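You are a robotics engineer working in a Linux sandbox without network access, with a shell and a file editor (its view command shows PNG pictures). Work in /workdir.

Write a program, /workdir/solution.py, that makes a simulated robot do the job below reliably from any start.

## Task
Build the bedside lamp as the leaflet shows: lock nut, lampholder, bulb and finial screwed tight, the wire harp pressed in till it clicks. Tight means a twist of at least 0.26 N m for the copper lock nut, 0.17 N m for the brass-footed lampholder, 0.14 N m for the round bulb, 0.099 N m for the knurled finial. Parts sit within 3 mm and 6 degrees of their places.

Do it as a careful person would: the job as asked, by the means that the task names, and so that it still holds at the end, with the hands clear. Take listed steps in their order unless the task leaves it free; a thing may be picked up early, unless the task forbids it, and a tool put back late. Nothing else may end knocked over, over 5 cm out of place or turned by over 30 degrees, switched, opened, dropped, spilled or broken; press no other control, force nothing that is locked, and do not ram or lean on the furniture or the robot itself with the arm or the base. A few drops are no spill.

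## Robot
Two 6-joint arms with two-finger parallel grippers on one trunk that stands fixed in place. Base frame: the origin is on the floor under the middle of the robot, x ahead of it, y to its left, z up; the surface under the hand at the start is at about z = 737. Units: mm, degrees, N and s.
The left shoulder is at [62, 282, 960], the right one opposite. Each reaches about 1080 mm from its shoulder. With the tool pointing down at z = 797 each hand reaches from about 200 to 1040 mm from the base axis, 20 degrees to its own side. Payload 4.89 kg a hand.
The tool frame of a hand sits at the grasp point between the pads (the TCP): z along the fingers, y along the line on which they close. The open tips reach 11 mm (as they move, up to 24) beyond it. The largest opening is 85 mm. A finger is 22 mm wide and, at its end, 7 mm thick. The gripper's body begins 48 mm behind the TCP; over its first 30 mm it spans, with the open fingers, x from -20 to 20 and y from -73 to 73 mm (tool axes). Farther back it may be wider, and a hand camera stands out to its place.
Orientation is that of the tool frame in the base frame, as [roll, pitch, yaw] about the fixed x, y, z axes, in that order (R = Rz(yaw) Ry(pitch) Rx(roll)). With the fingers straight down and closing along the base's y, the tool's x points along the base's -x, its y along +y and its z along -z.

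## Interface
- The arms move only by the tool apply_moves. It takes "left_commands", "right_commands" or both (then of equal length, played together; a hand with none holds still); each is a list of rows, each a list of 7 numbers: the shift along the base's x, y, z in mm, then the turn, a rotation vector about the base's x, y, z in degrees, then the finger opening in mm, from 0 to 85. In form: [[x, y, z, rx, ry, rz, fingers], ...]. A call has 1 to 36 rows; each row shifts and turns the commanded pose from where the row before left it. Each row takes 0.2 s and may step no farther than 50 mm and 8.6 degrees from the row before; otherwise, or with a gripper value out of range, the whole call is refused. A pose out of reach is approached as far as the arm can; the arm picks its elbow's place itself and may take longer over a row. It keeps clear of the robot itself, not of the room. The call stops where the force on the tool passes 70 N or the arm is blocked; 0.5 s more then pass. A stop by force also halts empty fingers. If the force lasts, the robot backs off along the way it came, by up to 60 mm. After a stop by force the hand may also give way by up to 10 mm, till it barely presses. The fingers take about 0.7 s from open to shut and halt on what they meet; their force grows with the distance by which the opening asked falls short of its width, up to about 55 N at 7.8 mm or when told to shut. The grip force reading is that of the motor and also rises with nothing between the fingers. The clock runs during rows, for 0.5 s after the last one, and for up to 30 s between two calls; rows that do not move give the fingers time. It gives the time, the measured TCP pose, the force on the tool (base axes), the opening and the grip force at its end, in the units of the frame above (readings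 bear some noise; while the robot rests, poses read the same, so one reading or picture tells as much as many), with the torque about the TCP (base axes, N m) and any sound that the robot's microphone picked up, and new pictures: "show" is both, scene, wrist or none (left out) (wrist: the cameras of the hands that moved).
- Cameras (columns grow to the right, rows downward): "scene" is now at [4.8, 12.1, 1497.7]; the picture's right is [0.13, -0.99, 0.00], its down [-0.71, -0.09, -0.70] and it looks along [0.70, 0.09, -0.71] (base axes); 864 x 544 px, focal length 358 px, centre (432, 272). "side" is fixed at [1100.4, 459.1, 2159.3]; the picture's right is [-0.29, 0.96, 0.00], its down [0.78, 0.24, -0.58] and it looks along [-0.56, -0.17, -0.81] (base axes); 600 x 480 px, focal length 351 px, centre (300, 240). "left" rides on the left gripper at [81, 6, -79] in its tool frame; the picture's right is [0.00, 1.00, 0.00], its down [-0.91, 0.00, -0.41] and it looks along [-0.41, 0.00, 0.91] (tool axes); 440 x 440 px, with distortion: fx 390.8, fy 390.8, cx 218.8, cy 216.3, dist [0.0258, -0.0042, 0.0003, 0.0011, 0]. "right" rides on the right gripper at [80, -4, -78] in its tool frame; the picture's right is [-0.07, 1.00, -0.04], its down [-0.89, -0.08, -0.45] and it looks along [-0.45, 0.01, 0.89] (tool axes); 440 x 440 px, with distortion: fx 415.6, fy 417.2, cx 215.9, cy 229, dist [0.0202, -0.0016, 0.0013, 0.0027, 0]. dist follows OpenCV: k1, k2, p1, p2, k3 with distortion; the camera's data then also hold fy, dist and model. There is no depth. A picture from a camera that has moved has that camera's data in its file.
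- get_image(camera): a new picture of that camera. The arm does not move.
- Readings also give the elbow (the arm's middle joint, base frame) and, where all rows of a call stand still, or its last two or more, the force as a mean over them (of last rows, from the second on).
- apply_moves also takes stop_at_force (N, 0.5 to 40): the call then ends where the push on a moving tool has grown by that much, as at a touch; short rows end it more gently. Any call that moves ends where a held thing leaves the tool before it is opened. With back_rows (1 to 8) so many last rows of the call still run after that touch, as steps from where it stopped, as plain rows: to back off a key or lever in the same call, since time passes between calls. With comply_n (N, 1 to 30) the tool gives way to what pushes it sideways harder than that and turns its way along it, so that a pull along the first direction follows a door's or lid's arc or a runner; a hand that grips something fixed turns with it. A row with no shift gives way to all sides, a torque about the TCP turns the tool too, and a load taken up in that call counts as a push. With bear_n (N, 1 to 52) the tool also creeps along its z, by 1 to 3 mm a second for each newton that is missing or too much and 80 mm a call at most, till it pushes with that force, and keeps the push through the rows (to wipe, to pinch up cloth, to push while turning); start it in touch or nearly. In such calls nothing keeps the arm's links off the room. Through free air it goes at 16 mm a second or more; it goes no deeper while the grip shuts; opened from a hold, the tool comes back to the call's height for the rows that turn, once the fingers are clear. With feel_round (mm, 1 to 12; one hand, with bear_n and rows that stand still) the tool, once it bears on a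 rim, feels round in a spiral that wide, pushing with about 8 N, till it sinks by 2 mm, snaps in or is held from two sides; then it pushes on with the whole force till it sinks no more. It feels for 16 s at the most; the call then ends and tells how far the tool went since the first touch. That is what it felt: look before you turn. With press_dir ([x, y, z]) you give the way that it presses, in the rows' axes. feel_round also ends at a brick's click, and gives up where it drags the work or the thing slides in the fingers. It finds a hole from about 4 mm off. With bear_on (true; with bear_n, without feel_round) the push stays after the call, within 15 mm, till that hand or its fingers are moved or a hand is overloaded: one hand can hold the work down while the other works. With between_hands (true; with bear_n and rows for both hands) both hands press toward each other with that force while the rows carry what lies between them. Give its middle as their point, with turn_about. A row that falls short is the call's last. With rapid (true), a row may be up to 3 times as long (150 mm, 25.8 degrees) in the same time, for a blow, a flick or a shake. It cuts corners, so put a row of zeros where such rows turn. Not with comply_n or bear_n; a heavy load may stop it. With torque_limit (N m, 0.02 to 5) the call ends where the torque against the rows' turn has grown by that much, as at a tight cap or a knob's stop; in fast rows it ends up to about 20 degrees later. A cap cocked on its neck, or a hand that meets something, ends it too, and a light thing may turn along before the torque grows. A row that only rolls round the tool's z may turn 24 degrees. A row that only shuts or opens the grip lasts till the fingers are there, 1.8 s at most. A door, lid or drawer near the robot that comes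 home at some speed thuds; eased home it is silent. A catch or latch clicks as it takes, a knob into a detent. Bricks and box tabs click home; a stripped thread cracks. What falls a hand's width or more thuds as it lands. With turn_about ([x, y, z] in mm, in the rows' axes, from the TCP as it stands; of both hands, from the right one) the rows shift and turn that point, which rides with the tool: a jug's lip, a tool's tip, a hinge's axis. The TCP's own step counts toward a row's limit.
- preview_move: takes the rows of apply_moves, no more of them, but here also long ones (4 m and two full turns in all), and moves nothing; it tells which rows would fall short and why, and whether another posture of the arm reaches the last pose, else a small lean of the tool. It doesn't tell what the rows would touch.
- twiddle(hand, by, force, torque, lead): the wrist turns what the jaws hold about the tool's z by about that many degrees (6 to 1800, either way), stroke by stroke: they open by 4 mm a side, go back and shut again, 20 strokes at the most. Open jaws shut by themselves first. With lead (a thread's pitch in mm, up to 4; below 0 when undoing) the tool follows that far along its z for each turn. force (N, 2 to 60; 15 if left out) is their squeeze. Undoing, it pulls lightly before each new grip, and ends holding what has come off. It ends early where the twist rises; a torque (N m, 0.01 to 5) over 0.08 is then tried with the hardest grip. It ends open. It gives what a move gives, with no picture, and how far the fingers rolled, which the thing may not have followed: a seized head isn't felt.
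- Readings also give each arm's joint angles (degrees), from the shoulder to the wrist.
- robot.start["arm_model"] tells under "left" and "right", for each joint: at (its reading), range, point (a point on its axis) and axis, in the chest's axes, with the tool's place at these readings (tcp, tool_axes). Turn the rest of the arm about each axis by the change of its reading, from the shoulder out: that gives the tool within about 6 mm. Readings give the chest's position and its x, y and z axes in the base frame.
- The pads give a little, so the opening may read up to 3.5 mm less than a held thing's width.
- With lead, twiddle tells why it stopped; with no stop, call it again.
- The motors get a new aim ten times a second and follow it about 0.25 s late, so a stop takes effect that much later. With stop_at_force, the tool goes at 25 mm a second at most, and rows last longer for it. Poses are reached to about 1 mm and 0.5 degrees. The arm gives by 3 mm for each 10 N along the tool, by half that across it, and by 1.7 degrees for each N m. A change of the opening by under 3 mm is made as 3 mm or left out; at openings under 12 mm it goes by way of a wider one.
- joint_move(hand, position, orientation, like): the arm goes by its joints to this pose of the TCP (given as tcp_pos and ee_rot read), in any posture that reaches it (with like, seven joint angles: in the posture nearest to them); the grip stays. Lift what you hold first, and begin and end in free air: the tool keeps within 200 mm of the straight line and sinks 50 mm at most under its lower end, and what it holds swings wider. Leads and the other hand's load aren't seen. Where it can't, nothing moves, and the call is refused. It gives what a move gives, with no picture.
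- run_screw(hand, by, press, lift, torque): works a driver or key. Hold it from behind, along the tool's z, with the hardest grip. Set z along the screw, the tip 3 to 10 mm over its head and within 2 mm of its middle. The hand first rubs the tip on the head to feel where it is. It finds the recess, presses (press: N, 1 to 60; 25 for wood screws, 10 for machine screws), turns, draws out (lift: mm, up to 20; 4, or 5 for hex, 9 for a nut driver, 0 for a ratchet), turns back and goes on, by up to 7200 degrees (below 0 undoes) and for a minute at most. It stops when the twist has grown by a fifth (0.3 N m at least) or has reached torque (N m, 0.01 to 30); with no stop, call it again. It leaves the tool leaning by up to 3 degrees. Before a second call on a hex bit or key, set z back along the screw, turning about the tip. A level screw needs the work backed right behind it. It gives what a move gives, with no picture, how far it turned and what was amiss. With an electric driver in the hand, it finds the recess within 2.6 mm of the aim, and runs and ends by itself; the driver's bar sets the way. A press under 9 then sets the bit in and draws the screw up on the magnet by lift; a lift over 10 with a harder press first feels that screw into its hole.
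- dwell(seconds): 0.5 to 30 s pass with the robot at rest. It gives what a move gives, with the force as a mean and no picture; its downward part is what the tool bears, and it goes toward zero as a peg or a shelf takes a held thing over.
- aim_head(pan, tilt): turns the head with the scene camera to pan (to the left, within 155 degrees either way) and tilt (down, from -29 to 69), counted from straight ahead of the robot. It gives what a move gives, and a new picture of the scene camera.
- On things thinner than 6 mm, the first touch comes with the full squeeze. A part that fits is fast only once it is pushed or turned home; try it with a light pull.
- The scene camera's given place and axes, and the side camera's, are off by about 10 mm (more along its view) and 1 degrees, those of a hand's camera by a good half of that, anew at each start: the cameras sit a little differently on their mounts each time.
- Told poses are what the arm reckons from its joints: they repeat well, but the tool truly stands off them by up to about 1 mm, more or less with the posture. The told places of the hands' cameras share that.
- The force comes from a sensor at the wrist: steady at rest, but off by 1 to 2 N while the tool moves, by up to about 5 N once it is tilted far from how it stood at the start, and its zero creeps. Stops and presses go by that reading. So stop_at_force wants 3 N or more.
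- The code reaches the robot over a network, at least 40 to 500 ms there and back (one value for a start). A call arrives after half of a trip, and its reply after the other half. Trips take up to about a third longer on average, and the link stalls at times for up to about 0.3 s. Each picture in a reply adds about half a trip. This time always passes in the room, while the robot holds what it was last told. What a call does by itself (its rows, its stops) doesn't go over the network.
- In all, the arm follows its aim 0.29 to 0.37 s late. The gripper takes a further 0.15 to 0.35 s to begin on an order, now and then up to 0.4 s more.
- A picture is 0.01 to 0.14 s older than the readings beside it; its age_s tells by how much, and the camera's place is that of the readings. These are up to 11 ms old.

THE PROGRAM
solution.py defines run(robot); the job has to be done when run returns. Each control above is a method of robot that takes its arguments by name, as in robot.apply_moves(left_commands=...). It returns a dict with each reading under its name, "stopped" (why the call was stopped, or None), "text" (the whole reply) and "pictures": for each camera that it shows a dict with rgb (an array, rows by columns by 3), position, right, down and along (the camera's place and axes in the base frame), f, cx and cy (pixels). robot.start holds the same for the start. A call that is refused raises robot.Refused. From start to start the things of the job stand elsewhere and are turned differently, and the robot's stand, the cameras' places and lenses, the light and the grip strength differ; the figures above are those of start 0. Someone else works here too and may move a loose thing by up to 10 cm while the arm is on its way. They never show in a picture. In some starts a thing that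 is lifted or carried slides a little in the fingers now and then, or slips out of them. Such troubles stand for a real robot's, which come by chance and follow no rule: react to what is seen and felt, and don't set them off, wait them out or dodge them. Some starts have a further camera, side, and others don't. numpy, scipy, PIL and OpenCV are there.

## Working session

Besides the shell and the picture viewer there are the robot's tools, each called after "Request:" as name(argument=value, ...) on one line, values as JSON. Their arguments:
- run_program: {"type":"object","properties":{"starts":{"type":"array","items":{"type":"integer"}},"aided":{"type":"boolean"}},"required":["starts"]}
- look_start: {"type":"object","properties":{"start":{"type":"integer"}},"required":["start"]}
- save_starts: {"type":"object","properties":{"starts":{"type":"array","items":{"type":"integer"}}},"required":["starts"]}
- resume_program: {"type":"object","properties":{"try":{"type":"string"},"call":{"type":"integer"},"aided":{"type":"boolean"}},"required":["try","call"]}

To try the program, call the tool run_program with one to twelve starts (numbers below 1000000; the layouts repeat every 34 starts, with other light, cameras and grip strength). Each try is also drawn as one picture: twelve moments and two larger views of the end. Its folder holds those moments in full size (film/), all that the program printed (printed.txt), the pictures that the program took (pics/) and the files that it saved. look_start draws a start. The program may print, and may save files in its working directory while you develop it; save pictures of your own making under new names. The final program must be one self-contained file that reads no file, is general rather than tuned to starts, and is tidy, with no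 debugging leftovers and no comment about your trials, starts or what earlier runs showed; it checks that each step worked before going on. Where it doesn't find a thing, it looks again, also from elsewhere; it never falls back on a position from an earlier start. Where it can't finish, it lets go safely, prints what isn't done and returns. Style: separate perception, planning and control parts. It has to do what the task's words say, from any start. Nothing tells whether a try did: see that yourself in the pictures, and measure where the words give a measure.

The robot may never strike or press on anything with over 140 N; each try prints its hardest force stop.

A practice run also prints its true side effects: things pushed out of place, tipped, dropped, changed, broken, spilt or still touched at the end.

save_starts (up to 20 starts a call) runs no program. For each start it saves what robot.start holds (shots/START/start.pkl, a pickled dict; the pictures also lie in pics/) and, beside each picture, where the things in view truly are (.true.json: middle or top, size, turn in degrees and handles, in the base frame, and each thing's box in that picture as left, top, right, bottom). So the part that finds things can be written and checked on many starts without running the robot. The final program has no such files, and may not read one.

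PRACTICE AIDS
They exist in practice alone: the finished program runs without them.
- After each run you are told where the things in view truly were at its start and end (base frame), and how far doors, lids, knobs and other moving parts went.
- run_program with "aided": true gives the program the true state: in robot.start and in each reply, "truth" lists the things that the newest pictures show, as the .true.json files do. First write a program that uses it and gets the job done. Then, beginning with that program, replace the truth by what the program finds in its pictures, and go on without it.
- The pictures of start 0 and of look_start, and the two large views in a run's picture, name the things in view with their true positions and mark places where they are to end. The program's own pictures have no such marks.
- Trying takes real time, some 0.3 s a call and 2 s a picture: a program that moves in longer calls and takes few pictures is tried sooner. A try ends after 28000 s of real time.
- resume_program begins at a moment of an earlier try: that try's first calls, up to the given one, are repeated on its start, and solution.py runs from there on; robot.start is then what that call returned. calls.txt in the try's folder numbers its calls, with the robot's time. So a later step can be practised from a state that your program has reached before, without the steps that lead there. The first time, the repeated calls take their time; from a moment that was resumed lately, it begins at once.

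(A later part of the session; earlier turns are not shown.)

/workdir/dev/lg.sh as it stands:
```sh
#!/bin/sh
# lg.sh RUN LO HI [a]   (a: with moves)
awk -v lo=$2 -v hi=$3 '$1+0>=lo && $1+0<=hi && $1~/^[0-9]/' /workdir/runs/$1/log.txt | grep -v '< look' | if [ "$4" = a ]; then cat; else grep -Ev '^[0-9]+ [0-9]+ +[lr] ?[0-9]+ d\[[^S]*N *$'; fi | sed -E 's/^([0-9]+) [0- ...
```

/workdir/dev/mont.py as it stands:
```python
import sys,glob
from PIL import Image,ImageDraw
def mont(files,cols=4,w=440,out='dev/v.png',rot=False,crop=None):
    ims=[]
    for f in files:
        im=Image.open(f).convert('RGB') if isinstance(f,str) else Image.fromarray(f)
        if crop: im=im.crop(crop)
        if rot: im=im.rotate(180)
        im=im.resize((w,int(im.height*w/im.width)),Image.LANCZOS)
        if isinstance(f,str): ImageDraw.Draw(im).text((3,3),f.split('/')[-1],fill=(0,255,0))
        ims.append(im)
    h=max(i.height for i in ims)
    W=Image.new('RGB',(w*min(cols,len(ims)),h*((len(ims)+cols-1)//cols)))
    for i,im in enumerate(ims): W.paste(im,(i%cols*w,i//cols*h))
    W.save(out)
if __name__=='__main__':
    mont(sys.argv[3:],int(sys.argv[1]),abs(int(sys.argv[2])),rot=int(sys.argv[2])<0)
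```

View /workdir/runs/033_start79/film.png

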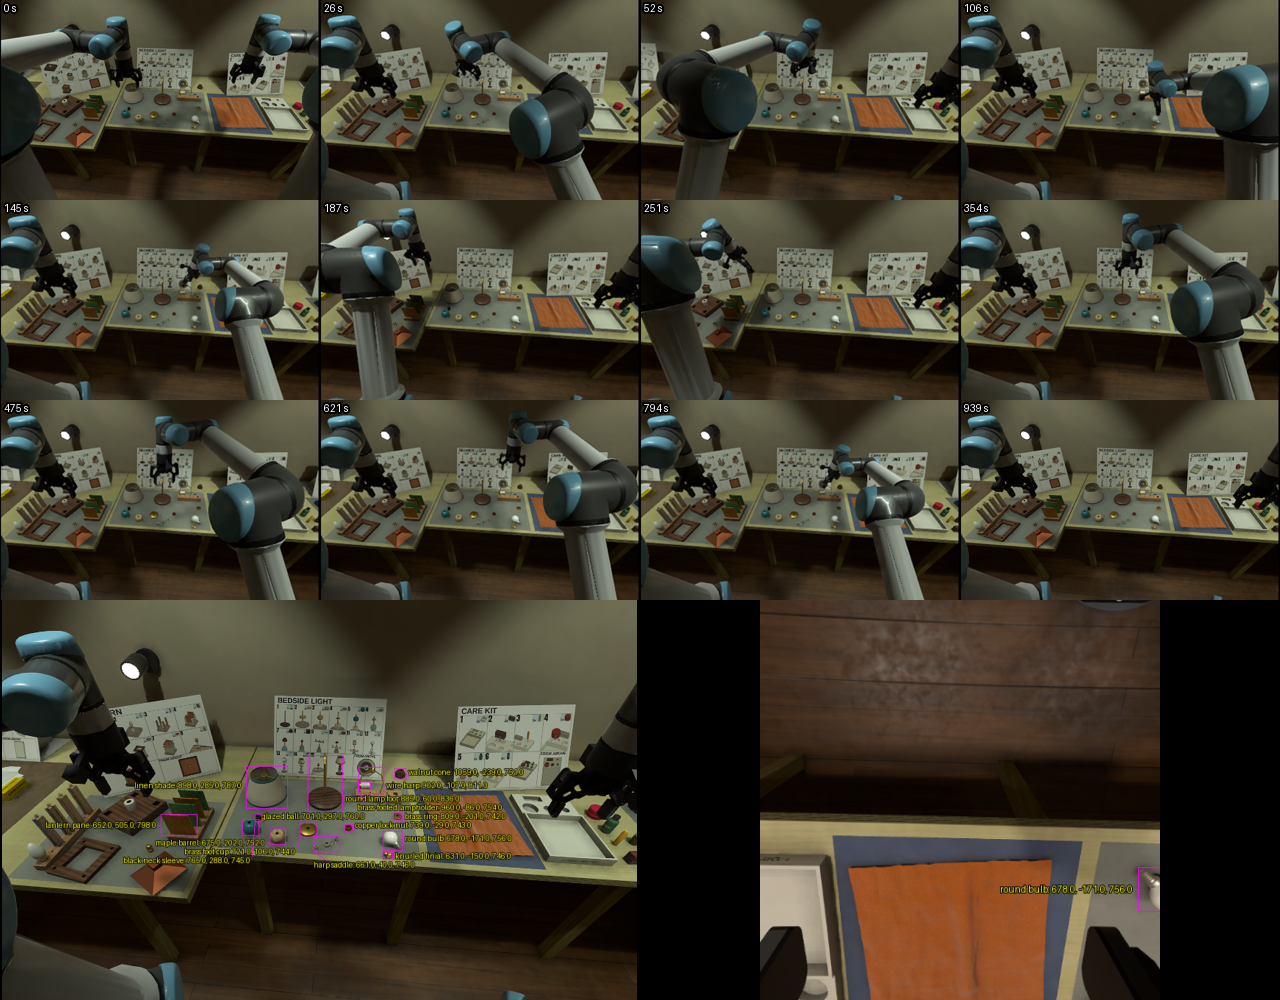

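```bash
cd /workdir; W=220 dev/lg.sh 033_start79 49 66 a | head -60; grep -n SNAG runs/033_start79/log.txt
```

```text
49 < find bulb 0.39 bulb mid[678.9 -170 755.9] tilt67.9 dir50 ERR[0.9 1 -0.1] Ttilt70 Tyaw-92.0
50 r 9 d[223.6 13.2 23.2 25 0.6 -1.6] g85.0 -> [901.2 -144.2 886.9] F[-0.7 -0.4 0] Tz-0.04 w85.1 0.1N 
52 r23 d[2.3 38.5 8.9 -12.1 -17.6 110] g85.0 -> [904.1 -105.6 895.6] F[-0.3 -0.8 -0.1] Tz0.01 w85.1 0.2N 
54 r12 d[-0.8 -3.1 0 0 0 -70] g85.0 -> [903.4 -108.6 895.9] F[-0.3 -0.3 0.5] Tz0.01 w85.1 0.0N 
55 < find harp 0.22 harp mid[902.4 -105.8 812.5] tilt1.3 dir-91 ERR[1.4 1.2 1.5] Ttilt1 Tyaw-91.0 (6.2s)
56 r12 d[66.5 -146.1 -29.7 -8 -22.5 59.9] g85.0 -> [970 -254.8 866.7] F[-1 -1.5 0.5] Tz0.07 w85.1 0.1N 
58 r 8 d[6.9 54.3 0 0 0 -35] g85.0 -> [977.3 -200.7 866] F[-0.8 -1.6 1.5] Tz0.13 w85.1 0.1N 
60 r12 d[18.6 -102.7 0 0 0 70] g85.0 -> [995.3 -303.1 866.5] F[-0.8 -1.1 0.2] Tz-0.01 w85.1 0.0N 
61 < find cone 0.67 cone mid[1059.4 -238.4 751.6] tilt0.0 dir0 ERR[0.4 0.6 0.6] Ttilt0 Tyaw120.0
62 r31 d[-54.7 189.1 -8.6 27.4 9.7 -169.9] g85.0 -> [935.9 -113.4 865.1] F[-20.1 -3.8 13] Tz0.68 w85.7 0.6N 
62 !!SNAG in confirm the arm fell short of a pose
62 > survey 
62 > sweep 
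63 r21 d[-270.9 148.4 181.9 -2.9 -3.5 143.4] g85.0 -> [669.8 34.1 1039.9] F[0.1 -0.7 0.1] Tz-0.02 w85.1 0.1N 
63 !!SNAG in sweep the arm fell short of a pose
63 > sweep 
64 r 5 d[-4.8 0.9 7.1 -1.1 -0.4 1.1] g85.0 -> [665.2 35.6 1046.7] F[0 -0.4 0.3] Tz-0.02 w85.1 0.0N 
66 r 7 d[25 -145 0 -0.1 1 -30] g85.0 -> [689.8 -109.5 1046.9] F[0 0 -0.3] Tz0.00 w85.1 0.1N 
86:62 145 !!SNAG in confirm the arm fell short of a pose
90:63 150 !!SNAG in sweep the arm fell short of a pose
210:160 336 !!SNAG in confirm the arm fell short of a pose
214:161 341 !!SNAG in sweep the arm fell short of a pose
291:216 470 !!SNAG in confirm the arm fell short of a pose
294:217 475 !!SNAG in sweep the arm fell short of a pose
371:272 605 !!SNAG in confirm the arm fell short of a pose
375:273 610 !!SNAG in sweep the arm fell short of a pose
491:366 794 !!SNAG in confirm the arm fell short of a pose
495:367 799 !!SNAG in sweep the arm fell short of a pose
572:422 928 !!SNAG in confirm the arm fell short of a pose
575:423 933 !!SNAG in sweep the arm fell short of a pose
```

```bash
cd /workdir; cat src/30_planning.py
```

```text
# ======================================================================================
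# Planning
# ======================================================================================

FINGER_ROOM = 11  # by how much the fingers open beyond a part's width
HOVER = 45  # how far above a grasp the hand stops to look
WORKING_REACH = 765  # from a shoulder, within which a hand can point straight down over the whole lamp
MOST_SKEW = 8  # of the fingers to a part that is to lie in them as planned
ROLL_LIMIT = 165  # how far the wrist is rolled either way


def parking(hand):
    return Pose(shoulder(hand) + [420, 40 * SIDES[hand], 130], tool_axes(0))


def nearer_hand(point):
    return min(SIDES, key=lambda hand: length(point - shoulder(hand)))


def other_hand(hand):
    return next(name for name in SIDES if name != hand)


def reach_of(spots):
    """Distances of spots from the nearer and from the farther shoulder."""
    return np.sort([length(spots[..., :2] - shoulder(hand)[:2]) for hand in SIDES], axis=0)


def gap_between(spheres, others):
    return (cdist(spheres[:, :3], others[:, :3]) - spheres[:, 3:] - others[:, 3]).min()


class Terrain:
    """A height map of the table. A hand that is clear of it can also come and go straight up."""

    CELL, ORIGIN, SIZE = 2.0, np.array([350.0, -650.0]), np.array([500, 750])
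    MARGINS = (2, 4, 8, 14, 22, WRIST_RADIUS + 6, FOREARM_RADIUS + 7)  # the grades of clearance
    ROOMY = 3  # the grade wanted on the way

    def __init__(self, scene, *without):
        self.table, self.waiting_arm = scene.table, scene.waiting_arm
        heights = np.full(self.SIZE, -1e3, 'f') if scene.surroundings is None else scene.surroundings.copy()
        for thing in filter(None, [*scene.things(*without), scene.mounted]):
            np.maximum.at(heights, self.cells(thing.points), thing.points[:, 2].astype('f'))
        maps = []
        for inner, margin in zip((0, *self.MARGINS), self.MARGINS):
            size = 2 * round((margin - inner) / self.CELL) + 1
            heights = cv2.dilate(heights, cv2.getStructuringElement(cv2.MORPH_ELLIPSE, (size, size)))
            maps.append(heights + margin - 1.5)
        self.maps = np.dstack(maps)

    @classmethod
    def around(cls, bench):
        """The heights that are kept free for the neighbours' things."""
        spots = np.indices(cls.SIZE).transpose(1, 2, 0) * cls.CELL + cls.ORIGIN
        heights = neighbours_height(*((spots - bench.p[:2]) @ bench.R[:2, :2]).transpose(2, 0, 1))
        return np.where(heights > 0, heights + bench.p[2], -1e3).astype('f')

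    def cells(self, points):
        return tuple(np.clip(((points[:, :2] - self.ORIGIN) / self.CELL).astype(int), 0, self.SIZE - 1).T)

    @cached_property
    def _distances(self):
        return cv2.distanceTransform((self.maps[..., 0] < 0).astype(np.uint8), cv2.DIST_L2, 5) * self.CELL

    def room(self, spots):
        """The distance from each spot to the nearest thing."""
        return self._distances[self.cells(spots)]

    def grade(self, points):
        """How many of the margins all these points keep."""
        return (self.maps[self.cells(points)] < points[:, 2:]).all(0).sum()

    def arm_touches(self, stance):
        """Whether the wrist or the forearm comes too near to anything."""
        return any(links[:, 2].min() < self.table + self.MARGINS[k] or self.grade(links) <= len(self.MARGINS) + k
                   for links, k in ((stance.wrist, -2), (stance.forearm, -1)))

    def meets_waiting_arm(self, stance):
        return self.waiting_arm and gap_between(stance.spheres, self.waiting_arm.spheres) < 50

    def clearance(self, stance, opening):
        """The grade of a hand's clearance, up to 5; 0 if it or its arm touches."""
        fingers, body = stance.tool(finger_points(round(opening))), stance.tool(HAND_POINTS)
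        if min(fingers[:, 2].min(), body[:, 2].min() - 2.5) < self.table or self.arm_touches(stance):
            return 0
        return max(min(self.grade(fingers), self.grade(body) - 1, 5), 0)

    def crowding(self, stance, outline):
        """How often the arm and these points of its hand come within the narrow margins."""
        points = stance.tool(outline)
        crowded = self.maps[self.cells(points)][:, :self.ROOMY] > points[:, 2:]
        return crowded.sum() + (points[:, 2] < self.table + 5).sum() + self.arm_touches(stance)

    def cost(self, hand, tool, opening, rise=HOVER + 10):
        """How awkward it is to work at this pose and to come to it from above; infinite if it can't be done."""
        stance = posture(hand, tool)
        above = stance and posture(hand, tool.shifted(Z * rise))
        grade = above and self.clearance(stance, opening)
        if not grade or self.meets_waiting_arm(above):
            return np.inf
        joints = np.array([stance.joints, above.joints])
        spare = np.minimum(joints - JOINT_RANGE[:, 0], JOINT_RANGE[:, 1] - joints).min(0)
        return (40, 18, 7, 2, 0)[grade - 1] + np.maximum(14 - spare, 0).sum() + 0.02 * abs(stance.joints[5])


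def free_to_rise(hand, tool, table):
    """Whether the arm is long enough to lift the tool straight up over the loose parts."""
    return bool(posture(hand, Pose(np.r_[tool.p[:2], max(tool.p[2], table + 210)], tool.R)))


def way_points(hand, start, goal, table):
    """Poses by which a way from the start to the goal may lead."""
    poses = [parking(hand).shifted([90, -SIDES[hand] * inward, rise]) for inward, rise in ((50, 0), (220, 70))]
    for pose, other in ((start, goal), (goal, start)):
        poses += [pose.shifted(Z * rise) for rise in (20, 45, 80, 120, 160, 200, 250, 320, 390)
                  if pose.p[2] + rise < table + 500]
        inward = unit((shoulder(hand) * [1, 0.3, 1] - pose.p) * [1, 1, 0])
        poses += [Pose(np.r_[(pose.p + inward * back)[:2], table + height], axes)
                  for back, height in ((-60, 260), (25, 150), (70, 220), (70, 350), (140, 280), (200, 400))
                  for axes in (pose.R, tool_axes(tool_yaw(pose)))]
        if not free_to_rise(hand, pose, table):
            poses += [pose.shifted(turn(Z * yaw) @ inward * way + Z * rise)
                      for yaw in (-85, -55, 55, 85) for way, rise in ((70, 0), (130, 30))]
        poses.append(Pose(np.r_[(pose.p + other.p)[:2] / 2, max(pose.p[2], other.p[2])], pose.R))
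    return [pose for pose in poses if posture(hand, pose)]


def plan_route(terrain, hand, start, goal, opening, load, other_arm, roomy=True):
    """The legs of a short way between two poses that keeps clear of everything, or None.

    The load is given in the tool's frame, the other arm as spheres. Where it can, the way also keeps
    above parts that may have been moved unseen.
    """
    cargo = load.points[::max(1, len(load.points) // 500)] if load else np.zeros((1, 3))
    outline = np.vstack([cargo, finger_points(round(opening)), HAND_POINTS])

    def clear(stance):
        carried = stance.tool(cargo)
        grade = min(terrain.clearance(stance, opening), terrain.grade(carried) - 1)
        return grade >= terrain.ROOMY and carried[:, 2].min() > terrain.table + 70

    def squeezes_through(leg, stances):
        """Whether the leg is cramped only while it draws away from the start or nears the goal."""
        crowding = np.array([terrain.crowding(stance, outline) for stance in stances])
        widest = crowding.argmin()
        leaving, arriving = np.diff(crowding[:widest + 1]), np.diff(crowding[widest:])
        return (crowding[widest] == 0 and (leaving <= 0).all() and (arriving >= 0).all()
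                and (crowding[-1] == 0 or Leg(leg.end, goal).plumb))

    def passable(leg):
        stances = []
        for share in np.linspace(0, 1, int(leg.steps(14, 6) * (1 if roomy else 2)) + 2):
            stance = posture(hand, leg.at(share), slack=3 + 12 * (1 - share) * (leg.start is start))
            if not stance or (stances and abs(stance.joints - stances[-1].joints).max() > 60):
                return False
            if gap_between(stance.spheres, other_arm) < (0 if leg.plumb else 15):
                return False
            if roomy and not leg.plumb and not clear(stance):
                return False
            stances.append(stance)
        return roomy or leg.plumb or squeezes_through(leg, stances)

    def connect(a, b):
        direct = Leg(a, b)
        other_way_round = [] if direct.plumb else [Leg(a, b, direct.spin - np.copysign(360, direct.spin))]
        return next(filter(passable, [direct, *other_way_round]), None)

    def effort(i, j):
        return Leg(nodes[i], nodes[j]).steps(1, 0.2) + 0.2 * length(nodes[i].p - nodes[j].p)

    nodes = [start, goal, *way_points(hand, start, goal, terrain.table)]
    ways = {0: []}
    remaining = [effort(i, 1) for i in range(len(nodes))]
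    queue = [(effort(0, j) + remaining[j], 0, j) for j in range(1, len(nodes))]
    heapq.heapify(queue)
    while queue and 1 not in ways:
        total, i, j = heapq.heappop(queue)
        leg = j not in ways and connect(nodes[i], nodes[j])
        if leg:
            ways[j] = ways[i] + [leg]
            for k in set(range(len(nodes))) - set(ways):
                heapq.heappush(queue, (total - remaining[j] + 60 + effort(j, k) + remaining[k], j, k))
    if roomy and 1 not in ways:
        return plan_route(terrain, hand, start, goal, opening, load, other_arm, roomy=False)
    return ways.get(1)


@dataclass
class Grasp:
    """A way to take a part: where the tool closes, and how the part then lies in the tool's frame."""
    hand: str
    thing: Thing
    hold: Hold
    tool: Pose
    held: Thing
    skew: float = 0  # by how much the closing fingers turn the part
    cost: float = 0

    @property
    def width(self):
        return self.hold.width * self.thing.scale

    @property
    def opening(self):
        skew, off_middle = np.radians(self.skew), abs(self.held.place(self.hold.ends.mean(0))[0])
        askew = self.width / np.cos(skew) + 2 * (PAD_HALF + off_middle) * np.tan(skew)
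        return min(askew + FINGER_ROOM, 3 * self.thing.reach + FINGER_ROOM, WIDE_OPEN)

    @property
    def lean(self):
        """The angle between the hand and the part's axis."""
        return angle_between(self.held.pose.axis, -Z)

    @property
    def by_stud(self):
        """Whether it takes the harp by its stud, on which this swivels and slips easily."""
        return self.hold is KINDS['harp'].holds[1]

    @property
    def nudges(self):
        """Whether it is only good for getting the part out of a corner, as it may turn it or fail to hold it."""
        return self.skew > MOST_SKEW

    def tool_for(self, pose):
        """The tool pose that brings the part to this pose."""
        return pose @ self.held.pose.inverse


@dataclass
class Move:
    """A grasp, and where to set the part down if it can't go straight on the lamp."""
    grasp: Grasp
    goal: Pose = None


PAD_ACROSS, PAD_DEPTHS = np.arange(-10, 10.1, 1), np.arange(1, 20, 0.5)
PAD_SPOTS = np.array([(x, 0, -depth) for x in PAD_ACROSS for depth in PAD_DEPTHS])


def place_pads(thing, hold, axes, table):
    """The tool pose that lays most of the hold well inside the pads, and how firm that is (0 to 1).

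    The pads stay off the table and off the rest of the part, and above its underside so that it can be set down.
    """
    centre, half = thing.place(hold.ends.mean(0)), hold.width * thing.scale / 2
    contact = PAD_SPOTS[:, None] + (thing.place(np.linspace(*hold.ends, 9)) - centre) @ axes
    firmness = np.sqrt(np.clip(np.minimum(PAD_HALF - abs(contact[..., 0]), -contact[..., 2]) / 6, 0, 1)).mean(1)
    outside = half + FINGER_ROOM / 2 + PAD_THICK
    corners = np.array([(x, y, 0) for x in (-PAD_HALF, PAD_HALF) for y in (-outside, outside)])
    corners = centre + (corners - PAD_SPOTS[:, None]) @ axes.T
    underside = -np.inf if thing.inverted else -2.5 if thing.kind.perches and thing.lying else 1.3
    allowed = (corners[..., 2].min(1) > table + 1.3) & (((corners - thing.pose.p) @ thing.pose.axis).min(1) > underside)
    x, y, z = ((thing.points[length(thing.points - centre) < outside + 25] - centre) @ axes).T
    swept = (abs(y) > half + 2) & (abs(y) < outside + 7)
    under_pad = abs(x[swept] + PAD_ACROSS[:, None]) < PAD_HALF + 1.5
    allowed &= (PAD_DEPTHS < np.where(under_pad, z[swept], 99).min(1, initial=99)[:, None] - 1.3).ravel()
    best = np.argmax((firmness - 0.003 * length(PAD_SPOTS)) * allowed)
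    return Pose(centre - axes @ (PAD_SPOTS[best] + Z * fingertip(2 * half)), axes), firmness[best] * allowed[best]


def behind_fingers(point):
    """Whether the fingers hide this point of the tool's frame from the hand's camera."""
    return point[0] < -15


def make_grasp(hand, thing, hold, axes, table, most_skew=90):
    """The grasp with the hand in these axes, or None if the pads get no good hold."""
    start, end = thing.place(hold.ends)
    squared = end - start - axes[:, 1] * (axes[:, 1] @ (end - start))
    skew = angle_between(end - start, squared) if length(squared) > 1 else 90
    if skew > (60 if thing.rolled else most_skew):
        return None
    if abs(90 - angle_between(axes[:, 1], thing.pose.R[:, 0])) > hold.leeway:
        return None
    swivel = turn(Z * (bearing(squared) - bearing(end - start))) if skew > MOST_SKEW else swing(end - start, squared)
    settled = thing if thing.rolled else thing.at(thing.pose.turned(swivel, (start + end) / 2))
    tool, firmness = place_pads(settled, hold, axes, table)
    held = thing.at(tool.inverse @ settled.pose)
    hidden = behind_fingers(held.place(Z * hold.ends[0, 2]))
    cost = hold.cost + 60 * (1 - firmness) + 50 * abs(axes[2, 1]) + 0.4 * skew + 30 * hidden
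    return Grasp(hand, thing, hold, tool, held, 0 if thing.rolled else skew, cost) if firmness > 0.3 else None


def regrasp(grasp, thing, table):
    """The same grasp on the part as it has been seen since, or None."""
    if thing.pose.axis @ grasp.thing.pose.axis < 0:
        return None
    column = 2 if thing.lying else 0
    spin = bearing(thing.pose.R[:, column]) - bearing(grasp.thing.pose.R[:, column])
    return make_grasp(grasp.hand, thing, grasp.hold, turn(Z * spin) @ grasp.tool.R, table)


def lies_over(upper, lower):
    """Whether lifting the lower thing would lift or push the upper one."""
    if length(upper.middle - lower.middle) > upper.reach + lower.reach or upper.middle[2] < lower.middle[2]:
        return False
    a, b = upper.points[::len(upper.points) // 600 + 1], lower.points[::len(lower.points) // 2000 + 1]
    return ((cdist(a[:, :2], b[:, :2]) < 1.5) & (a[:, 2:] > b[:, 2] + 3)).any(1).mean() > 0.04


def endangers_bulb(scene, grasp):
    """Whether the closing fingers would swing the part against the bulb."""
    bulbs = [other for other in scene.loose if other.kind.name == 'bulb' and other is not grasp.thing]
    return grasp.skew > 2 and any(cdist(grasp.tool(grasp.held.points), bulb.points[::5]).min() < 5 for bulb in bulbs)


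def with_way_out(terrain, grasps):
< truncated lines 311-332 >
...g):
        return []
    terrain, best = Terrain(scene, thing), {}
    askew = cramped and thing.lying
    yaws = bearing(thing.pose.R[:, 2 if thing.lying else 0]) + np.arange(0, 360, 7.5 if cramped else 15)
    for yaw, tilt, side in itertools.product(yaws, range(-60, 56, 5), (0, -10, 10, -20, 20) if askew else (0,)):
        axes = turn(heading(yaw) * side) @ tool_axes(yaw, tilt)
        reaching = [hand for hand in hands if posture(hand, Pose(thing.handle - 20 * axes[:, 2], axes), slack=15)]
        for hold in thing.kind.holds if reaching else ():
            grasp = make_grasp(None, thing, hold, axes, scene.table, 78 if askew and not side else MOST_SKEW)
            for hand in reaching if grasp else ():
                lie = np.round(grasp.held.pose.R[:, 0 if thing.kind.period else 2:] * 12)
                key = (hand, hold, grasp.nudges, *lie.ravel())
                openings = np.linspace(grasp.opening, grasp.width, 4 if grasp.nudges else 1)
                cost = grasp.cost + max(terrain.cost(hand, grasp.tool, opening) for opening in openings)
                cost += 60 * sum(Leg(tool, grasp.tool).steps(15, 25) < 1 for tool in scene.fumbled)
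                if cost < (best[key].cost if key in best else np.inf):
                    best[key] = replace(grasp, hand=hand, cost=cost)
    grasps = [grasp for grasp in best.values() if not endangers_bulb(scene, grasp)]
    grasps = with_way_out(terrain, sorted(grasps, key=lambda grasp: grasp.cost))
    if not grasps and not cramped:
        return plan_grasps(scene, thing, hands, cramped=True)
    return [grasp for grasp in grasps if not grasp.nudges] or grasps[:1]


def saddle_heading(scene):
    """The heading of the saddle at which the hand that brings the harp can lean in the harp's plane."""
    return bearing(scene.lamp.pose.p - shoulder(nearer_hand(scene.block.middle)) * [1, 0.7, 1])


def plan_seating(scene, terrain, step, grasp):
    """The best heading of the part on the lamp, with its cost."""
    kind = step.kind
    rise = (scene.lamp.shape.height - step.landing) * scene.scale + 25
    options = []
    for yaw in {'harp': (0, 180), 'shade': range(30, 360, 60)}.get(kind.name, range(0, 360, 15)):
        pose = scene.on_lamp(kind, step.landing, yaw).pose
        tool = grasp.tool_for(pose)
        cost = terrain.cost(grasp.hand, tool.shifted(Z * 2), grasp.width + FINGER_ROOM, rise)
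        if kind.name == 'saddle':
            cost += 0.4 * abs(wrap(bearing(pose.R[:, 0]) - saddle_heading(scene), 180))
        if kind.perches and cost < np.inf:
            cost += 5 * max(wound(grasp.hand, tool) - 40, 0)
        options.append((cost, yaw))
    return min(options)


def wound(hand, tool):
    """How far the wrist is rolled in the sense that tightens."""
    return -SIDES[hand] * posture(hand, tool, slack=180).joints[5]


def plan_mounting(scene, step, grasps):
    """The best of the grasps with which the part can go straight on the lamp, or None."""
    terrain = Terrain(scene, grasps[0].thing)
    least, best = np.inf, None
    for grasp in grasps:
        if grasp.cost < least and grasp.lean < step.kind.most_lean:
            cost = grasp.cost + plan_seating(scene, terrain, step, grasp)[0] + 0.1 * grasp.lean
            least, best = min((least, best), (cost, Move(grasp)), key=first)
    return best


def table_spots(scene, inset):
    """A grid of spots that lie so far inside the mat."""
    lines = [np.arange(low + inset, high - inset, 10.0) for low, high in MAT.T]
    return scene.bench(list(itertools.product(*lines, [0])))


def free_spots(scene, terrain, hand, radius, count=8):
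    """Roomy spots off the lamp's way that this hand and the one nearer to the lamp can reach; the best first."""
    spots = table_spots(scene, 45)
    lane = np.linspace(scene.lamp.pose.p, scene.lamp.pose.p if scene.site is None else scene.site, 16)
    room = np.minimum(terrain.room(spots), cdist(spots, lane).min(1) - FOOT_RADIUS) - radius
    builder = nearer_hand(lane[-1])
    to_builder = length((spots - shoulder(builder))[:, :2])
    merit = (np.minimum(room, 70) - 0.6 * np.maximum(to_builder - 840, 0)
             - 0.15 * np.maximum(reach_of(spots)[1] - 880, 0) - 0.8 * np.maximum(190 - length(spots - lane[-1]), 0))

    def trouble(name, spot):
        return min(75, *(terrain.cost(name, Pose(spot + Z * 26, tool_axes(yaw)), 35) for yaw in range(0, 360, 60)))

    chosen = []
    for i in sorted(np.flatnonzero(room > 12), key=lambda k: -merit[k]):
        if all(length(spots[i] - other) > 40 for _, other in chosen):
            chosen.append((trouble(builder, spots[i]) + 2 * trouble(hand, spots[i]) - merit[i], spots[i]))
    return [spot for _, spot in sorted(chosen, key=first)[:count]]


def plan_set_down(terrain, spots, grasp, axes):
    """Poses in which the part can be set down tilted as in these axes, with their costs, the best first."""
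    options = []
    for yaw in range(0, 360, 20):
        pose = grasp.held.at(Pose(R=turn(Z * yaw) @ axes)).resting(np.zeros(3)).pose
        for rank, spot in enumerate(spots):
            cost = terrain.cost(grasp.hand, grasp.tool_for(pose.shifted(spot + Z * 2)), grasp.width + FINGER_ROOM)
            options.append((cost + 2 * rank + 0.01 * abs(wrap(yaw)), pose.shifted(spot)))
    return sorted((option for option in options if option[0] < np.inf), key=first)


def plan_turning(scene, grasps):
    """A move that leaves the part nearer to upright, or None.

    A lying part is stood up, leaning so little that it rocks upright. An inverted one is turned as far
    as the hand can, and topples upright or on its side.
    """
    thing = grasps[0].thing
    terrain = Terrain(scene, thing)
    spots = {hand: free_spots(scene, terrain, hand, thing.reach * (1 + thing.inverted), 5) for hand in SIDES}
    tilts = (45, 52, 59, 66, 72) if thing.inverted else (0, 8, 16, 24)
    least, best = np.inf, None
    for tilt, grasp in itertools.product(tilts, grasps):
        up, own = grasp.held.pose.axis, grasp.cost + tilt
        if own < least and abs(up[1]) < 0.2 and tilt < grasp.lean < tilt + 76:
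            axes = swing(turn(unit(np.cross(up, -Z)) * tilt) @ up, Z) @ grasp.held.pose.R
            for cost, goal in plan_set_down(terrain, spots[grasp.hand], grasp, axes)[:1]:
                least, best = min((least, best), (own + cost, Move(grasp, goal)), key=first)
    return best


def plan_shifting(scene, grasps, suits=lambda scene, part: True):
    """A move that takes the part, lying as it does, to a free spot and a heading that suit, or None."""
    for hand in dict.fromkeys(grasp.hand for grasp in grasps):
        for grasp in [grasp for grasp in grasps if grasp.hand == hand][:2]:
            thing, tried = grasp.thing, []
            terrain = Terrain(scene, thing)
            spots = free_spots(scene, terrain, hand, length(thing.footprint[:, 0] - thing.middle[:2]).max())
            for _, goal in plan_set_down(terrain, spots, grasp, thing.pose.R):
                if len(tried) < 8 and all(length(goal.p - other.p) > 90 or (
                        thing.lying and angle_between(goal.axis, other.axis) > 50) for other in tried):
                    tried.append(goal)
                    after, part = copy.copy(scene), comes_to_rest(thing.at(goal), scene.table)
                    after.swap(thing, part)
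                    if grasp.nudges or suits(after, part):
                        return Move(grasp, goal)
    return None


def plan_part(scene, step, thing):
    """The next move that brings a part nearer to its place on the lamp, or None."""
    def progress(state, grasps):
        if not grasps or grasps[0].nudges:
            return None
        turnable = thing.kind.stands and thing.tilt > 40
        return plan_mounting(state, step, grasps) or (plan_turning(state, grasps) if turnable else None)

    grasps = plan_grasps(scene, thing)
    return progress(scene, grasps) or plan_shifting(
        scene, grasps, lambda state, part: progress(state, plan_grasps(state, part)))


def plan_harp_aside(scene, harp, thing):
    """How one hand can hold the harp out of the way while the other fetches a part from beside it.

    Gives the harp's move and the part's, or None.
    """
    without = copy.copy(scene)
    without.swap(harp, None)
    terrain = Terrain(without)
    for hand in sorted(SIDES, key=lambda name: length(thing.middle - shoulder(name))):
        helper = other_hand(hand)
        without.waiting_arm = None
        if not plan_grasps(without, thing, [hand]):
            continue
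        spots = sorted(free_spots(without, terrain, helper, 10, 20), key=lambda spot: -SIDES[helper] * spot[1])
        for grasp in plan_grasps(scene, harp, [helper])[:2]:
            for _, goal in plan_set_down(terrain, [spot + Z * 6 for spot in spots[:6]], grasp, harp.pose.R)[:12:3]:
                without.waiting_arm = posture(helper, grasp.tool_for(goal), slack=5)
                waiting = copy.copy(without)
                waiting.swap(None, harp.at(goal))
                move = plan_shifting(waiting, plan_grasps(waiting, thing, [hand]))
                if move:
                    return Move(grasp, goal), move
    return None


def neighbours(scene, thing):
    """The parts that may be in the way of a hand that takes this one, the nearest first."""
    gaps = [(length(other.middle - thing.middle) - other.reach, other) for other in scene.loose if other is not thing]
    return [other for gap, other in sorted(gaps, key=first) if gap < 110]


def shut_in(scene, step):
    """The parts that a hand could hardly take any more once this step's part is on the lamp."""
    def cut_off(thing):
        grasps = plan_grasps(after, thing)
        if length(level(thing.middle - scene.lamp.pose.p)) < 190:
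            return sum(not grasp.nudges for grasp in grasps) < 3
        return not grasps and plan_grasps(scene, thing)

    if step.seat < SADDLE_SEAT:
        return []
    after = copy.copy(scene)
    axes = scene.lamp.pose.R if scene.lamp.kind.period else turn(Z * saddle_heading(scene))
    after.lamp, after.loose = scene.lamp_with(step.kind, step.seat, axes), []
    return [thing for thing in scene.loose if thing.kind.name not in (step.kind.name, 'harp') and cut_off(thing)]


def plan_site(scene):
    """A spot for the lamp within a hand's working reach, and the parts that are in the way; or None, []."""
    lamp, radius = scene.lamp, FOOT_RADIUS * scene.scale
    parts = [thing for thing in scene.loose if thing.kind.name != 'harp']
    fixtures = Terrain(scene, lamp, *parts)
    spots = table_spots(scene, radius + 5) if scene.site is None else scene.site[None]
    options = [(np.inf, None, [])]
    for spot, near, far in zip(spots, *reach_of(spots)):
        lane = np.linspace(lamp.pose.p, spot, 24)
        room = fixtures.room(lane) - radius
        if near < WORKING_REACH - 8 and far < 960 and room[-1] > 25 and room.min() > min(6, room[0] - 2):
            gaps = {part: cdist(lane[:, :2], part.footprint[:, 0]).min(1) - radius for part in parts}
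            in_way = [part for part, gap in gaps.items() if gap.min() < min(8, gap[0] - 1)
                      or gap[-1] < (65 if part.lying or part.kind.perches or part.kind.name == 'saddle' else 28)]
            cost = 0.4 * max(far - 850, 0) + 0.1 * length(spot - lamp.pose.p) + 0.5 * max(60 - room[-1], 0)
            options.append((cost + sum(25 + part.reach for part in in_way), spot, in_way))
    return min(options, key=first)[1:]


def plan_sliding(scene, site):
    """The grasp on the lamp's rod with which it can be taken straight to the site, or None."""
    def cost(grasp):
        tools = [grasp.tool.shifted(level(site - scene.lamp.pose.p) * share) for share in (0.25, 0.5, 0.75, 1)]
        return grasp.cost + 0.2 * grasp.lean + max(terrain.cost(grasp.hand, tool, grasp.opening) for tool in tools)

    terrain = Terrain(scene, scene.lamp)
    return min([(np.inf, None), *((cost(grasp), grasp) for grasp in plan_grasps(scene, scene.lamp))], key=first)[1]


def plan_screwing(scene, part):
    """The grasp from straight above with which a part on the lamp is turned, with the wrist rolled to its middle."""
    hand = nearer_hand(part.middle)
    axes = tool_axes(wound(hand, Pose(part.handle + Z * 15, tool_axes(0))))
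    return make_grasp(hand, part, part.kind.holds[0], axes, scene.table)


def plan_sightings(scene, grasp, part):
    """Two poses, to either side, from which the hand that holds the part over the lamp sees the lamp's top."""
    top = scene.lamp.place(Z * scene.lamp.shape.height)
    over = grasp.tool_for(Pose(top + Z * 25, part.pose.R))
    ahead, aside = heading(tool_yaw(over)), heading(tool_yaw(over) + 90)
    poses = []
    for side in (-1, 1):
        options = [(angle_between(pose.inverse(top) - HAND_CAMERA, HAND_GAZE) - 0.6 * across + 0.1 * abs(along), pose)
                   for across, along in itertools.product((42, 25, 0), (-25, 0, 25, 50))
                   for pose in [over.shifted(aside * side * across + ahead * along)]
                   if posture(grasp.hand, pose) and posture(grasp.hand, pose.shifted(Z * 15))]
        poses.append(min(options, key=first, default=(0, over))[1])
    return poses


def plan_looks(scene, hand, target, distance, tilts, count):
    """Viewpoints of a hand on a target that lie well apart."""
    terrain, chosen = Terrain(scene), []
    for more, tilt, yaw in itertools.product((0, 30, 70, 140), tilts, (0, -35, 35, -70, 70, -110, 110, -145, 145)):
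        axes = tool_axes(bearing(target - shoulder(hand)) + yaw, tilt)
        pose = Pose(target - axes @ (HAND_CAMERA + (distance + more) * HAND_GAZE), axes)
        stance = pose.p[2] > scene.table + 110 and posture(hand, pose)
        apart = all(length(pose(HAND_CAMERA) - other(HAND_CAMERA)) > 70 for other in chosen)
        if stance and apart and len(chosen) < count and not terrain.meets_waiting_arm(stance):
            if terrain.clearance(stance, WIDE_OPEN) > terrain.ROOMY:
                chosen.append(pose)
    return chosen


def survey_poses(hand, height):
    """Two rows of poses that look down on the hand's half of the table, then three that look across it."""
    side = SIDES[hand]
    rows = [(680, 50, -20, -9), (690, 195, 10, -10), (690, 345, -10, -10),
            (825, 345, -15, 0), (810, 195, 10, 0), (770, 65, -15, 3),
            (790, 290, -45, 25), (715, 40, 0, 30), (740, -30, 32, 18)]
    poses = []
    for x, y, yaw, tilt in rows:
        pose = Pose((x + 15 * side * (y < 100), 85 + side * y, height), tool_axes(side * yaw, tilt))
        options = [pose.shifted(-X * back) for back in range(0, 120, 15)]
        poses += [option for option in options if posture(hand, option)][:1]
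    return poses


def search_spots(scene):
    """Spots all over the kit's part of the bench."""
    lines = [np.linspace(low + 70, high - 100, count) for (low, high), count in zip(OWN_BENCH.T, (3, 5))]
    return scene.bench([(x, y, 0) for y in lines[1] for x in lines[0]])
```

```bash
cd /workdir; sed -n 80,92p runs/033_start79/log.txt | cut -c1-700; ls runs/033_start79 runs/033_start79/film; cat dev/rl.py; cat src/10_models.py | sed -n '/^# ---- The hand/,$p' | head -150
```

```text
58 134  r 8 d[6.9 54.3 0 0 0 -35] g85.0 -> [977.3 -200.7 866] F[-0.8 -1.6 1.5] Tz0.13 w85.1 0.1N 
59 134 < look right (0.0s)
60 137  r12 d[18.6 -102.7 0 0 0 70] g85.0 -> [995.3 -303.1 866.5] F[-0.8 -1.1 0.2] Tz-0.01 w85.1 0.0N 
61 137 < look right (0.0s)
61 137 < find cone 0.67 cone mid[1059.4 -238.4 751.6] tilt0.0 dir0 ERR[0.4 0.6 0.6] Ttilt0 Tyaw120.0 (0.1s)
62 145  r31 d[-54.7 189.1 -8.6 27.4 9.7 -169.9] g85.0 -> [935.9 -113.4 865.1] F[-20.1 -3.8 13] Tz0.68 w85.7 0.6N 
62 145 !!SNAG in confirm the arm fell short of a pose
62 145 > survey 
62 145 > sweep 
63 150  r21 d[-270.9 148.4 181.9 -2.9 -3.5 143.4] g85.0 -> [669.8 34.1 1039.9] F[0.1 -0.7 0.1] Tz-0.02 w85.1 0.1N 
63 150 !!SNAG in sweep the arm fell short of a pose
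63 150 > sweep 
64 151  r 5 d[-4.8 0.9 7.1 -1.1 -0.4 1.1] g85.0 -> [665.2 35.6 1046.7] F[0 -0.4 0.3] Tz-0.02 w85.1 0.0N 
runs/033_start79:
calls.txt
film
film.png
log.txt
looks.pk
pics
printed.txt
solution.py
state0425_end.pk

runs/033_start79/film:
00_0s.png
01_26s.png
02_52s.png
03_106s.png
04_145s.png
05_187s.png
06_251s.png
07_354s.png
08_475s.png
09_621s.png
10_794s.png
11_939s.png
"""load a hooked run: R=Run('017_start40'); R.views(lo,hi), R.state(n)"""
import sys,glob,os,json,time,re
sys.path.insert(0,'/workdir/dev')
from mont import mont
_src=''.join(open(f).read() for f in sorted(glob.glob('/workdir/src/*.py')))+open('/workdir/dev/hooks.py').read()
open(f'/tmp/hk{os.getpid()}.py','w').write(_src);os.replace(f'/tmp/hk{os.getpid()}.py','/workdir/dev/hooked.py')
from hooked import *
import hooked as H
cv2.setNumThreads(1)
np.set_printoptions(suppress=True,precision=2,linewidth=170)
class Run:
    def __init__(s,name):
        s.dir=glob.glob(f'/workdir/runs/{name}')[0];s.name=s.dir.split('/')[-1];s.looks=H._loads(open(s.dir+'/looks.pk','rb').read())
        s.pics=sorted((f for f in glob.glob(s.dir+'/pics/*.png') if '/000_' not in f),key=lambda f:int(f.split('/')[-1].split('_')[0]))
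        s.states={int(re.search(r'state(\d+)',f).group(1)):f for f in glob.glob(s.dir+'/state*.pk')}
        s.cams={h:Camera() for h in SIDES}
    def state(s,n):
        job=H._loads(open(s.states[max([k for k in s.states if k<=n] or [min(s.states)])],'rb').read());s.cams={h:a.camera for h,a in job.arms.items()};[job.scene.__dict__.setdefault(k,v) for k,v in Scene().__dict__.items()];return job
    def views(s,lo,hi=None):
        V=[]
        for l,f in zip(s.looks,s.pics):
            if lo<=l['n']<=(hi or lo):
                p=json.load(open(f[:-3]+'json'));p['rgb']=cv2.imread(f)[...,::-1]
                v=View(p,s.cams[l['hand']],l['tool'],l['opening'],l['held'] and l['held'].at(l['tool']@l['held'].pose));v.l=l;v.file=f;V.append(v);H._D.truth=l['truth']
        return V
def overlay(view,things,centre=None,N=400,covers=(),gain=1.5,half=None):
    th=things[0] if things else None;px,d=view.project((th.middle if centre is None else np.array(centre,float))[None]);half=(half or th.reach*1.15)*view.focal[0]/d[0];z=N/2/half
    M=np.array([[-z,0,N/2+z*px[0,0]],[0,-z,N/2+z*px[0,1]]])
    im=cv2.warpAffine(view.rgb,M,(N,N),flags=cv2.INTER_CUBIC);im=np.clip(255*(im/255.)**(1/gain),0,255).astype('u1')
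    for t,c in zip(things,itertools.cycle([(255,0,255),(0,255,0),(0,128,255)])):
        for p in Outline(t,view,covers).pixels@M[:,:2].T+M[:,2]:
            u,v=int(round(p[0])),int(round(p[1]))
            if 0<u<N-1 and 0<v<N-1: im[v-1:v+1,u-1:u+1]=c
    return im
def truth(view,name): return [t for t in view.l['truth'] if H._NAMES.get(t['name'])==name]
```

```bash
cd /workdir; grep -n "HAND_POINTS\|HAND_CAMERA\|def posture\|class Posture\|JOINT_RANGE" src/10_models.py; sed -n '/^HAND_CAMERA/,$p' src/10_models.py | head -170; sed -n 62p runs/033_start79/calls.txt | cut -c1-300
```

```text
300:JOINT_RANGE = np.array([(-60, 80), (-40, 105), (14, 150), (20, 215), (22, 142), (-172, 172)])  # as far as used
302:HAND_CAMERA = np.array([80, 0, -77])
330:HAND_POINTS = np.vstack([
350:class Posture:
366:def posture(hand, tool, slack=0):
380:    if (joints < JOINT_RANGE[:, 0] - slack).any() or (joints > JOINT_RANGE[:, 1] + slack).any():
HAND_CAMERA = np.array([80, 0, -77])
HAND_GAZE = np.array([-0.37, 0, 0.93])  # the middle of what the camera sees beside the fingers
FOREARM_RADIUS, WRIST_RADIUS = 63, 50


def fingertip(opening):
    """How far beyond the tool's centre point the fingers reach."""
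    return -33 + np.sqrt(57 ** 2 - (opening / 2 - 6) ** 2)


def finger_boxes(opening):
    """Opposite corners of the pads, of their backs and of the last joints."""
    tip, half = fingertip(opening), opening / 2
    return [((-x, side * half, tip - far), (x, side * (half + thick), tip - near))
            for x, thick, near, far in ((PAD_HALF, PAD_THICK, 0, PAD_LENGTH), (PAD_HALF, 14, 7, 45), (19, 30, 40, 55))
            for side in (-1, 1)]


def box_points(boxes, spacing):
    """Points on the faces of boxes."""
    points = []
    for corners in boxes:
        lines = [np.linspace(a, b, int(abs(b - a) / spacing) + 2) for a, b in zip(*corners)]
        grid = np.stack(np.meshgrid(*lines), -1).reshape(-1, 3)
        points.append(grid[((grid == corners[0]) | (grid == corners[1])).any(1)])
    return np.vstack(points)


HAND_POINTS = np.vstack([
    [38 * heading(yaw) - Z * back for yaw in range(0, 360, 12) for back in range(96, 225, 9)],  # the body
    box_points([((-20, -26, -62), (20, 26, -48)), ((-20, -38, -78), (20, 38, -62)),
                ((-31, -42, -100), (31, 42, -78)),  # the palm
                ((-58, -20, -120), (-30, 20, -81)), ((36, -12, -140), (80, 12, -108)),  # the plug and the bracket
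                ((64, -21, -112), (88, 21, -74)), ((80, -21, -112), (101, 21, -80))], 9)])  # the camera


@lru_cache(maxsize=None)
def finger_points(opening):
    """Points on the fingers and on the outer links that drive them."""
    boxes, tip = finger_boxes(opening), fingertip(opening)
    crank = np.radians(33) - np.arcsin((opening / 2 - 6) / 57)
    knuckle = (37 + 32 * np.cos(crank), -82 + 32 * np.sin(crank))
    links = np.vstack([np.linspace((opening / 2 + 31, tip - 47), knuckle, 8), np.linspace(knuckle, (42, -98), 5)])
    return np.vstack([box_points(boxes[:4], 4), box_points(boxes[4:], 7),
                      [(x, side * y, z) for y, z in links for side in (-1, 1) for x in (-14, -7, 0, 7, 14)]])


@dataclass
class Posture:
    joints: np.ndarray
    forearm: np.ndarray  # centres of the spheres that hold it
    wrist: np.ndarray
    tool: Pose

    @property
    def spheres(self):
        return np.vstack([np.insert(self.forearm, 3, FOREARM_RADIUS, 1), np.insert(self.wrist, 3, WRIST_RADIUS, 1),
                          np.c_[self.tool(HAND_SPHERES[:, :3]), HAND_SPHERES[:, 3]]])


def shoulder(hand):
    return ARM_BASE * [1, SIDES[hand], 1]


def posture(hand, tool, slack=0):
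    """The arm's elbow-up posture for a tool pose, or None if that is out of the joints' range."""
    mirror = np.array([1, SIDES[hand], 1])
    z, x = tool.axis * mirror, tool.R[:, 0] * mirror
    wrist = tool.p * mirror - HAND_LENGTH * z - ARM_BASE
    swivel = bearing(wrist) + np.degrees(np.arcsin(min(WRIST_SIDE / length(wrist[:2]), 1)))
    out, side = heading(swivel), heading(swivel + 90)
    pitch = np.arctan2(-z[2], z @ out)
    link = np.sin(pitch) * out + np.cos(pitch) * Z
    ahead, up = (wrist - WRIST_LINK * link) @ out, wrist[2] - WRIST_LINK * link[2]
    bend = np.arccos(np.clip((ahead ** 2 + up ** 2 - UPPER_ARM ** 2 - FOREARM ** 2) / (2 * UPPER_ARM * FOREARM), -1, 1))
    lift = np.arctan2(ahead, up) - np.arctan2(FOREARM * np.sin(bend), UPPER_ARM + FOREARM * np.cos(bend))
    roll = np.arctan2(np.linalg.det([link, x, z]), -link @ x)
    joints = np.r_[-swivel, np.degrees([lift, bend, lift + bend + np.pi / 2 - pitch, np.arccos(-z @ side), roll])]
    if (joints < JOINT_RANGE[:, 0] - slack).any() or (joints > JOINT_RANGE[:, 1] + slack).any():
        return None
    elbow, end = UPPER_ARM * (np.sin(lift) * out + np.cos(lift) * Z), ahead * out + up * Z
    links = np.array([end - side * WRIST_SIDE / 2, wrist - 115 * link, wrist - 50 * link, wrist - 15 * z])
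    return Posture(joints, (np.linspace(elbow, end, 9) + ARM_BASE) * mirror, (links + ARM_BASE) * mirror, tool)
62 144.8 s apply_moves
```

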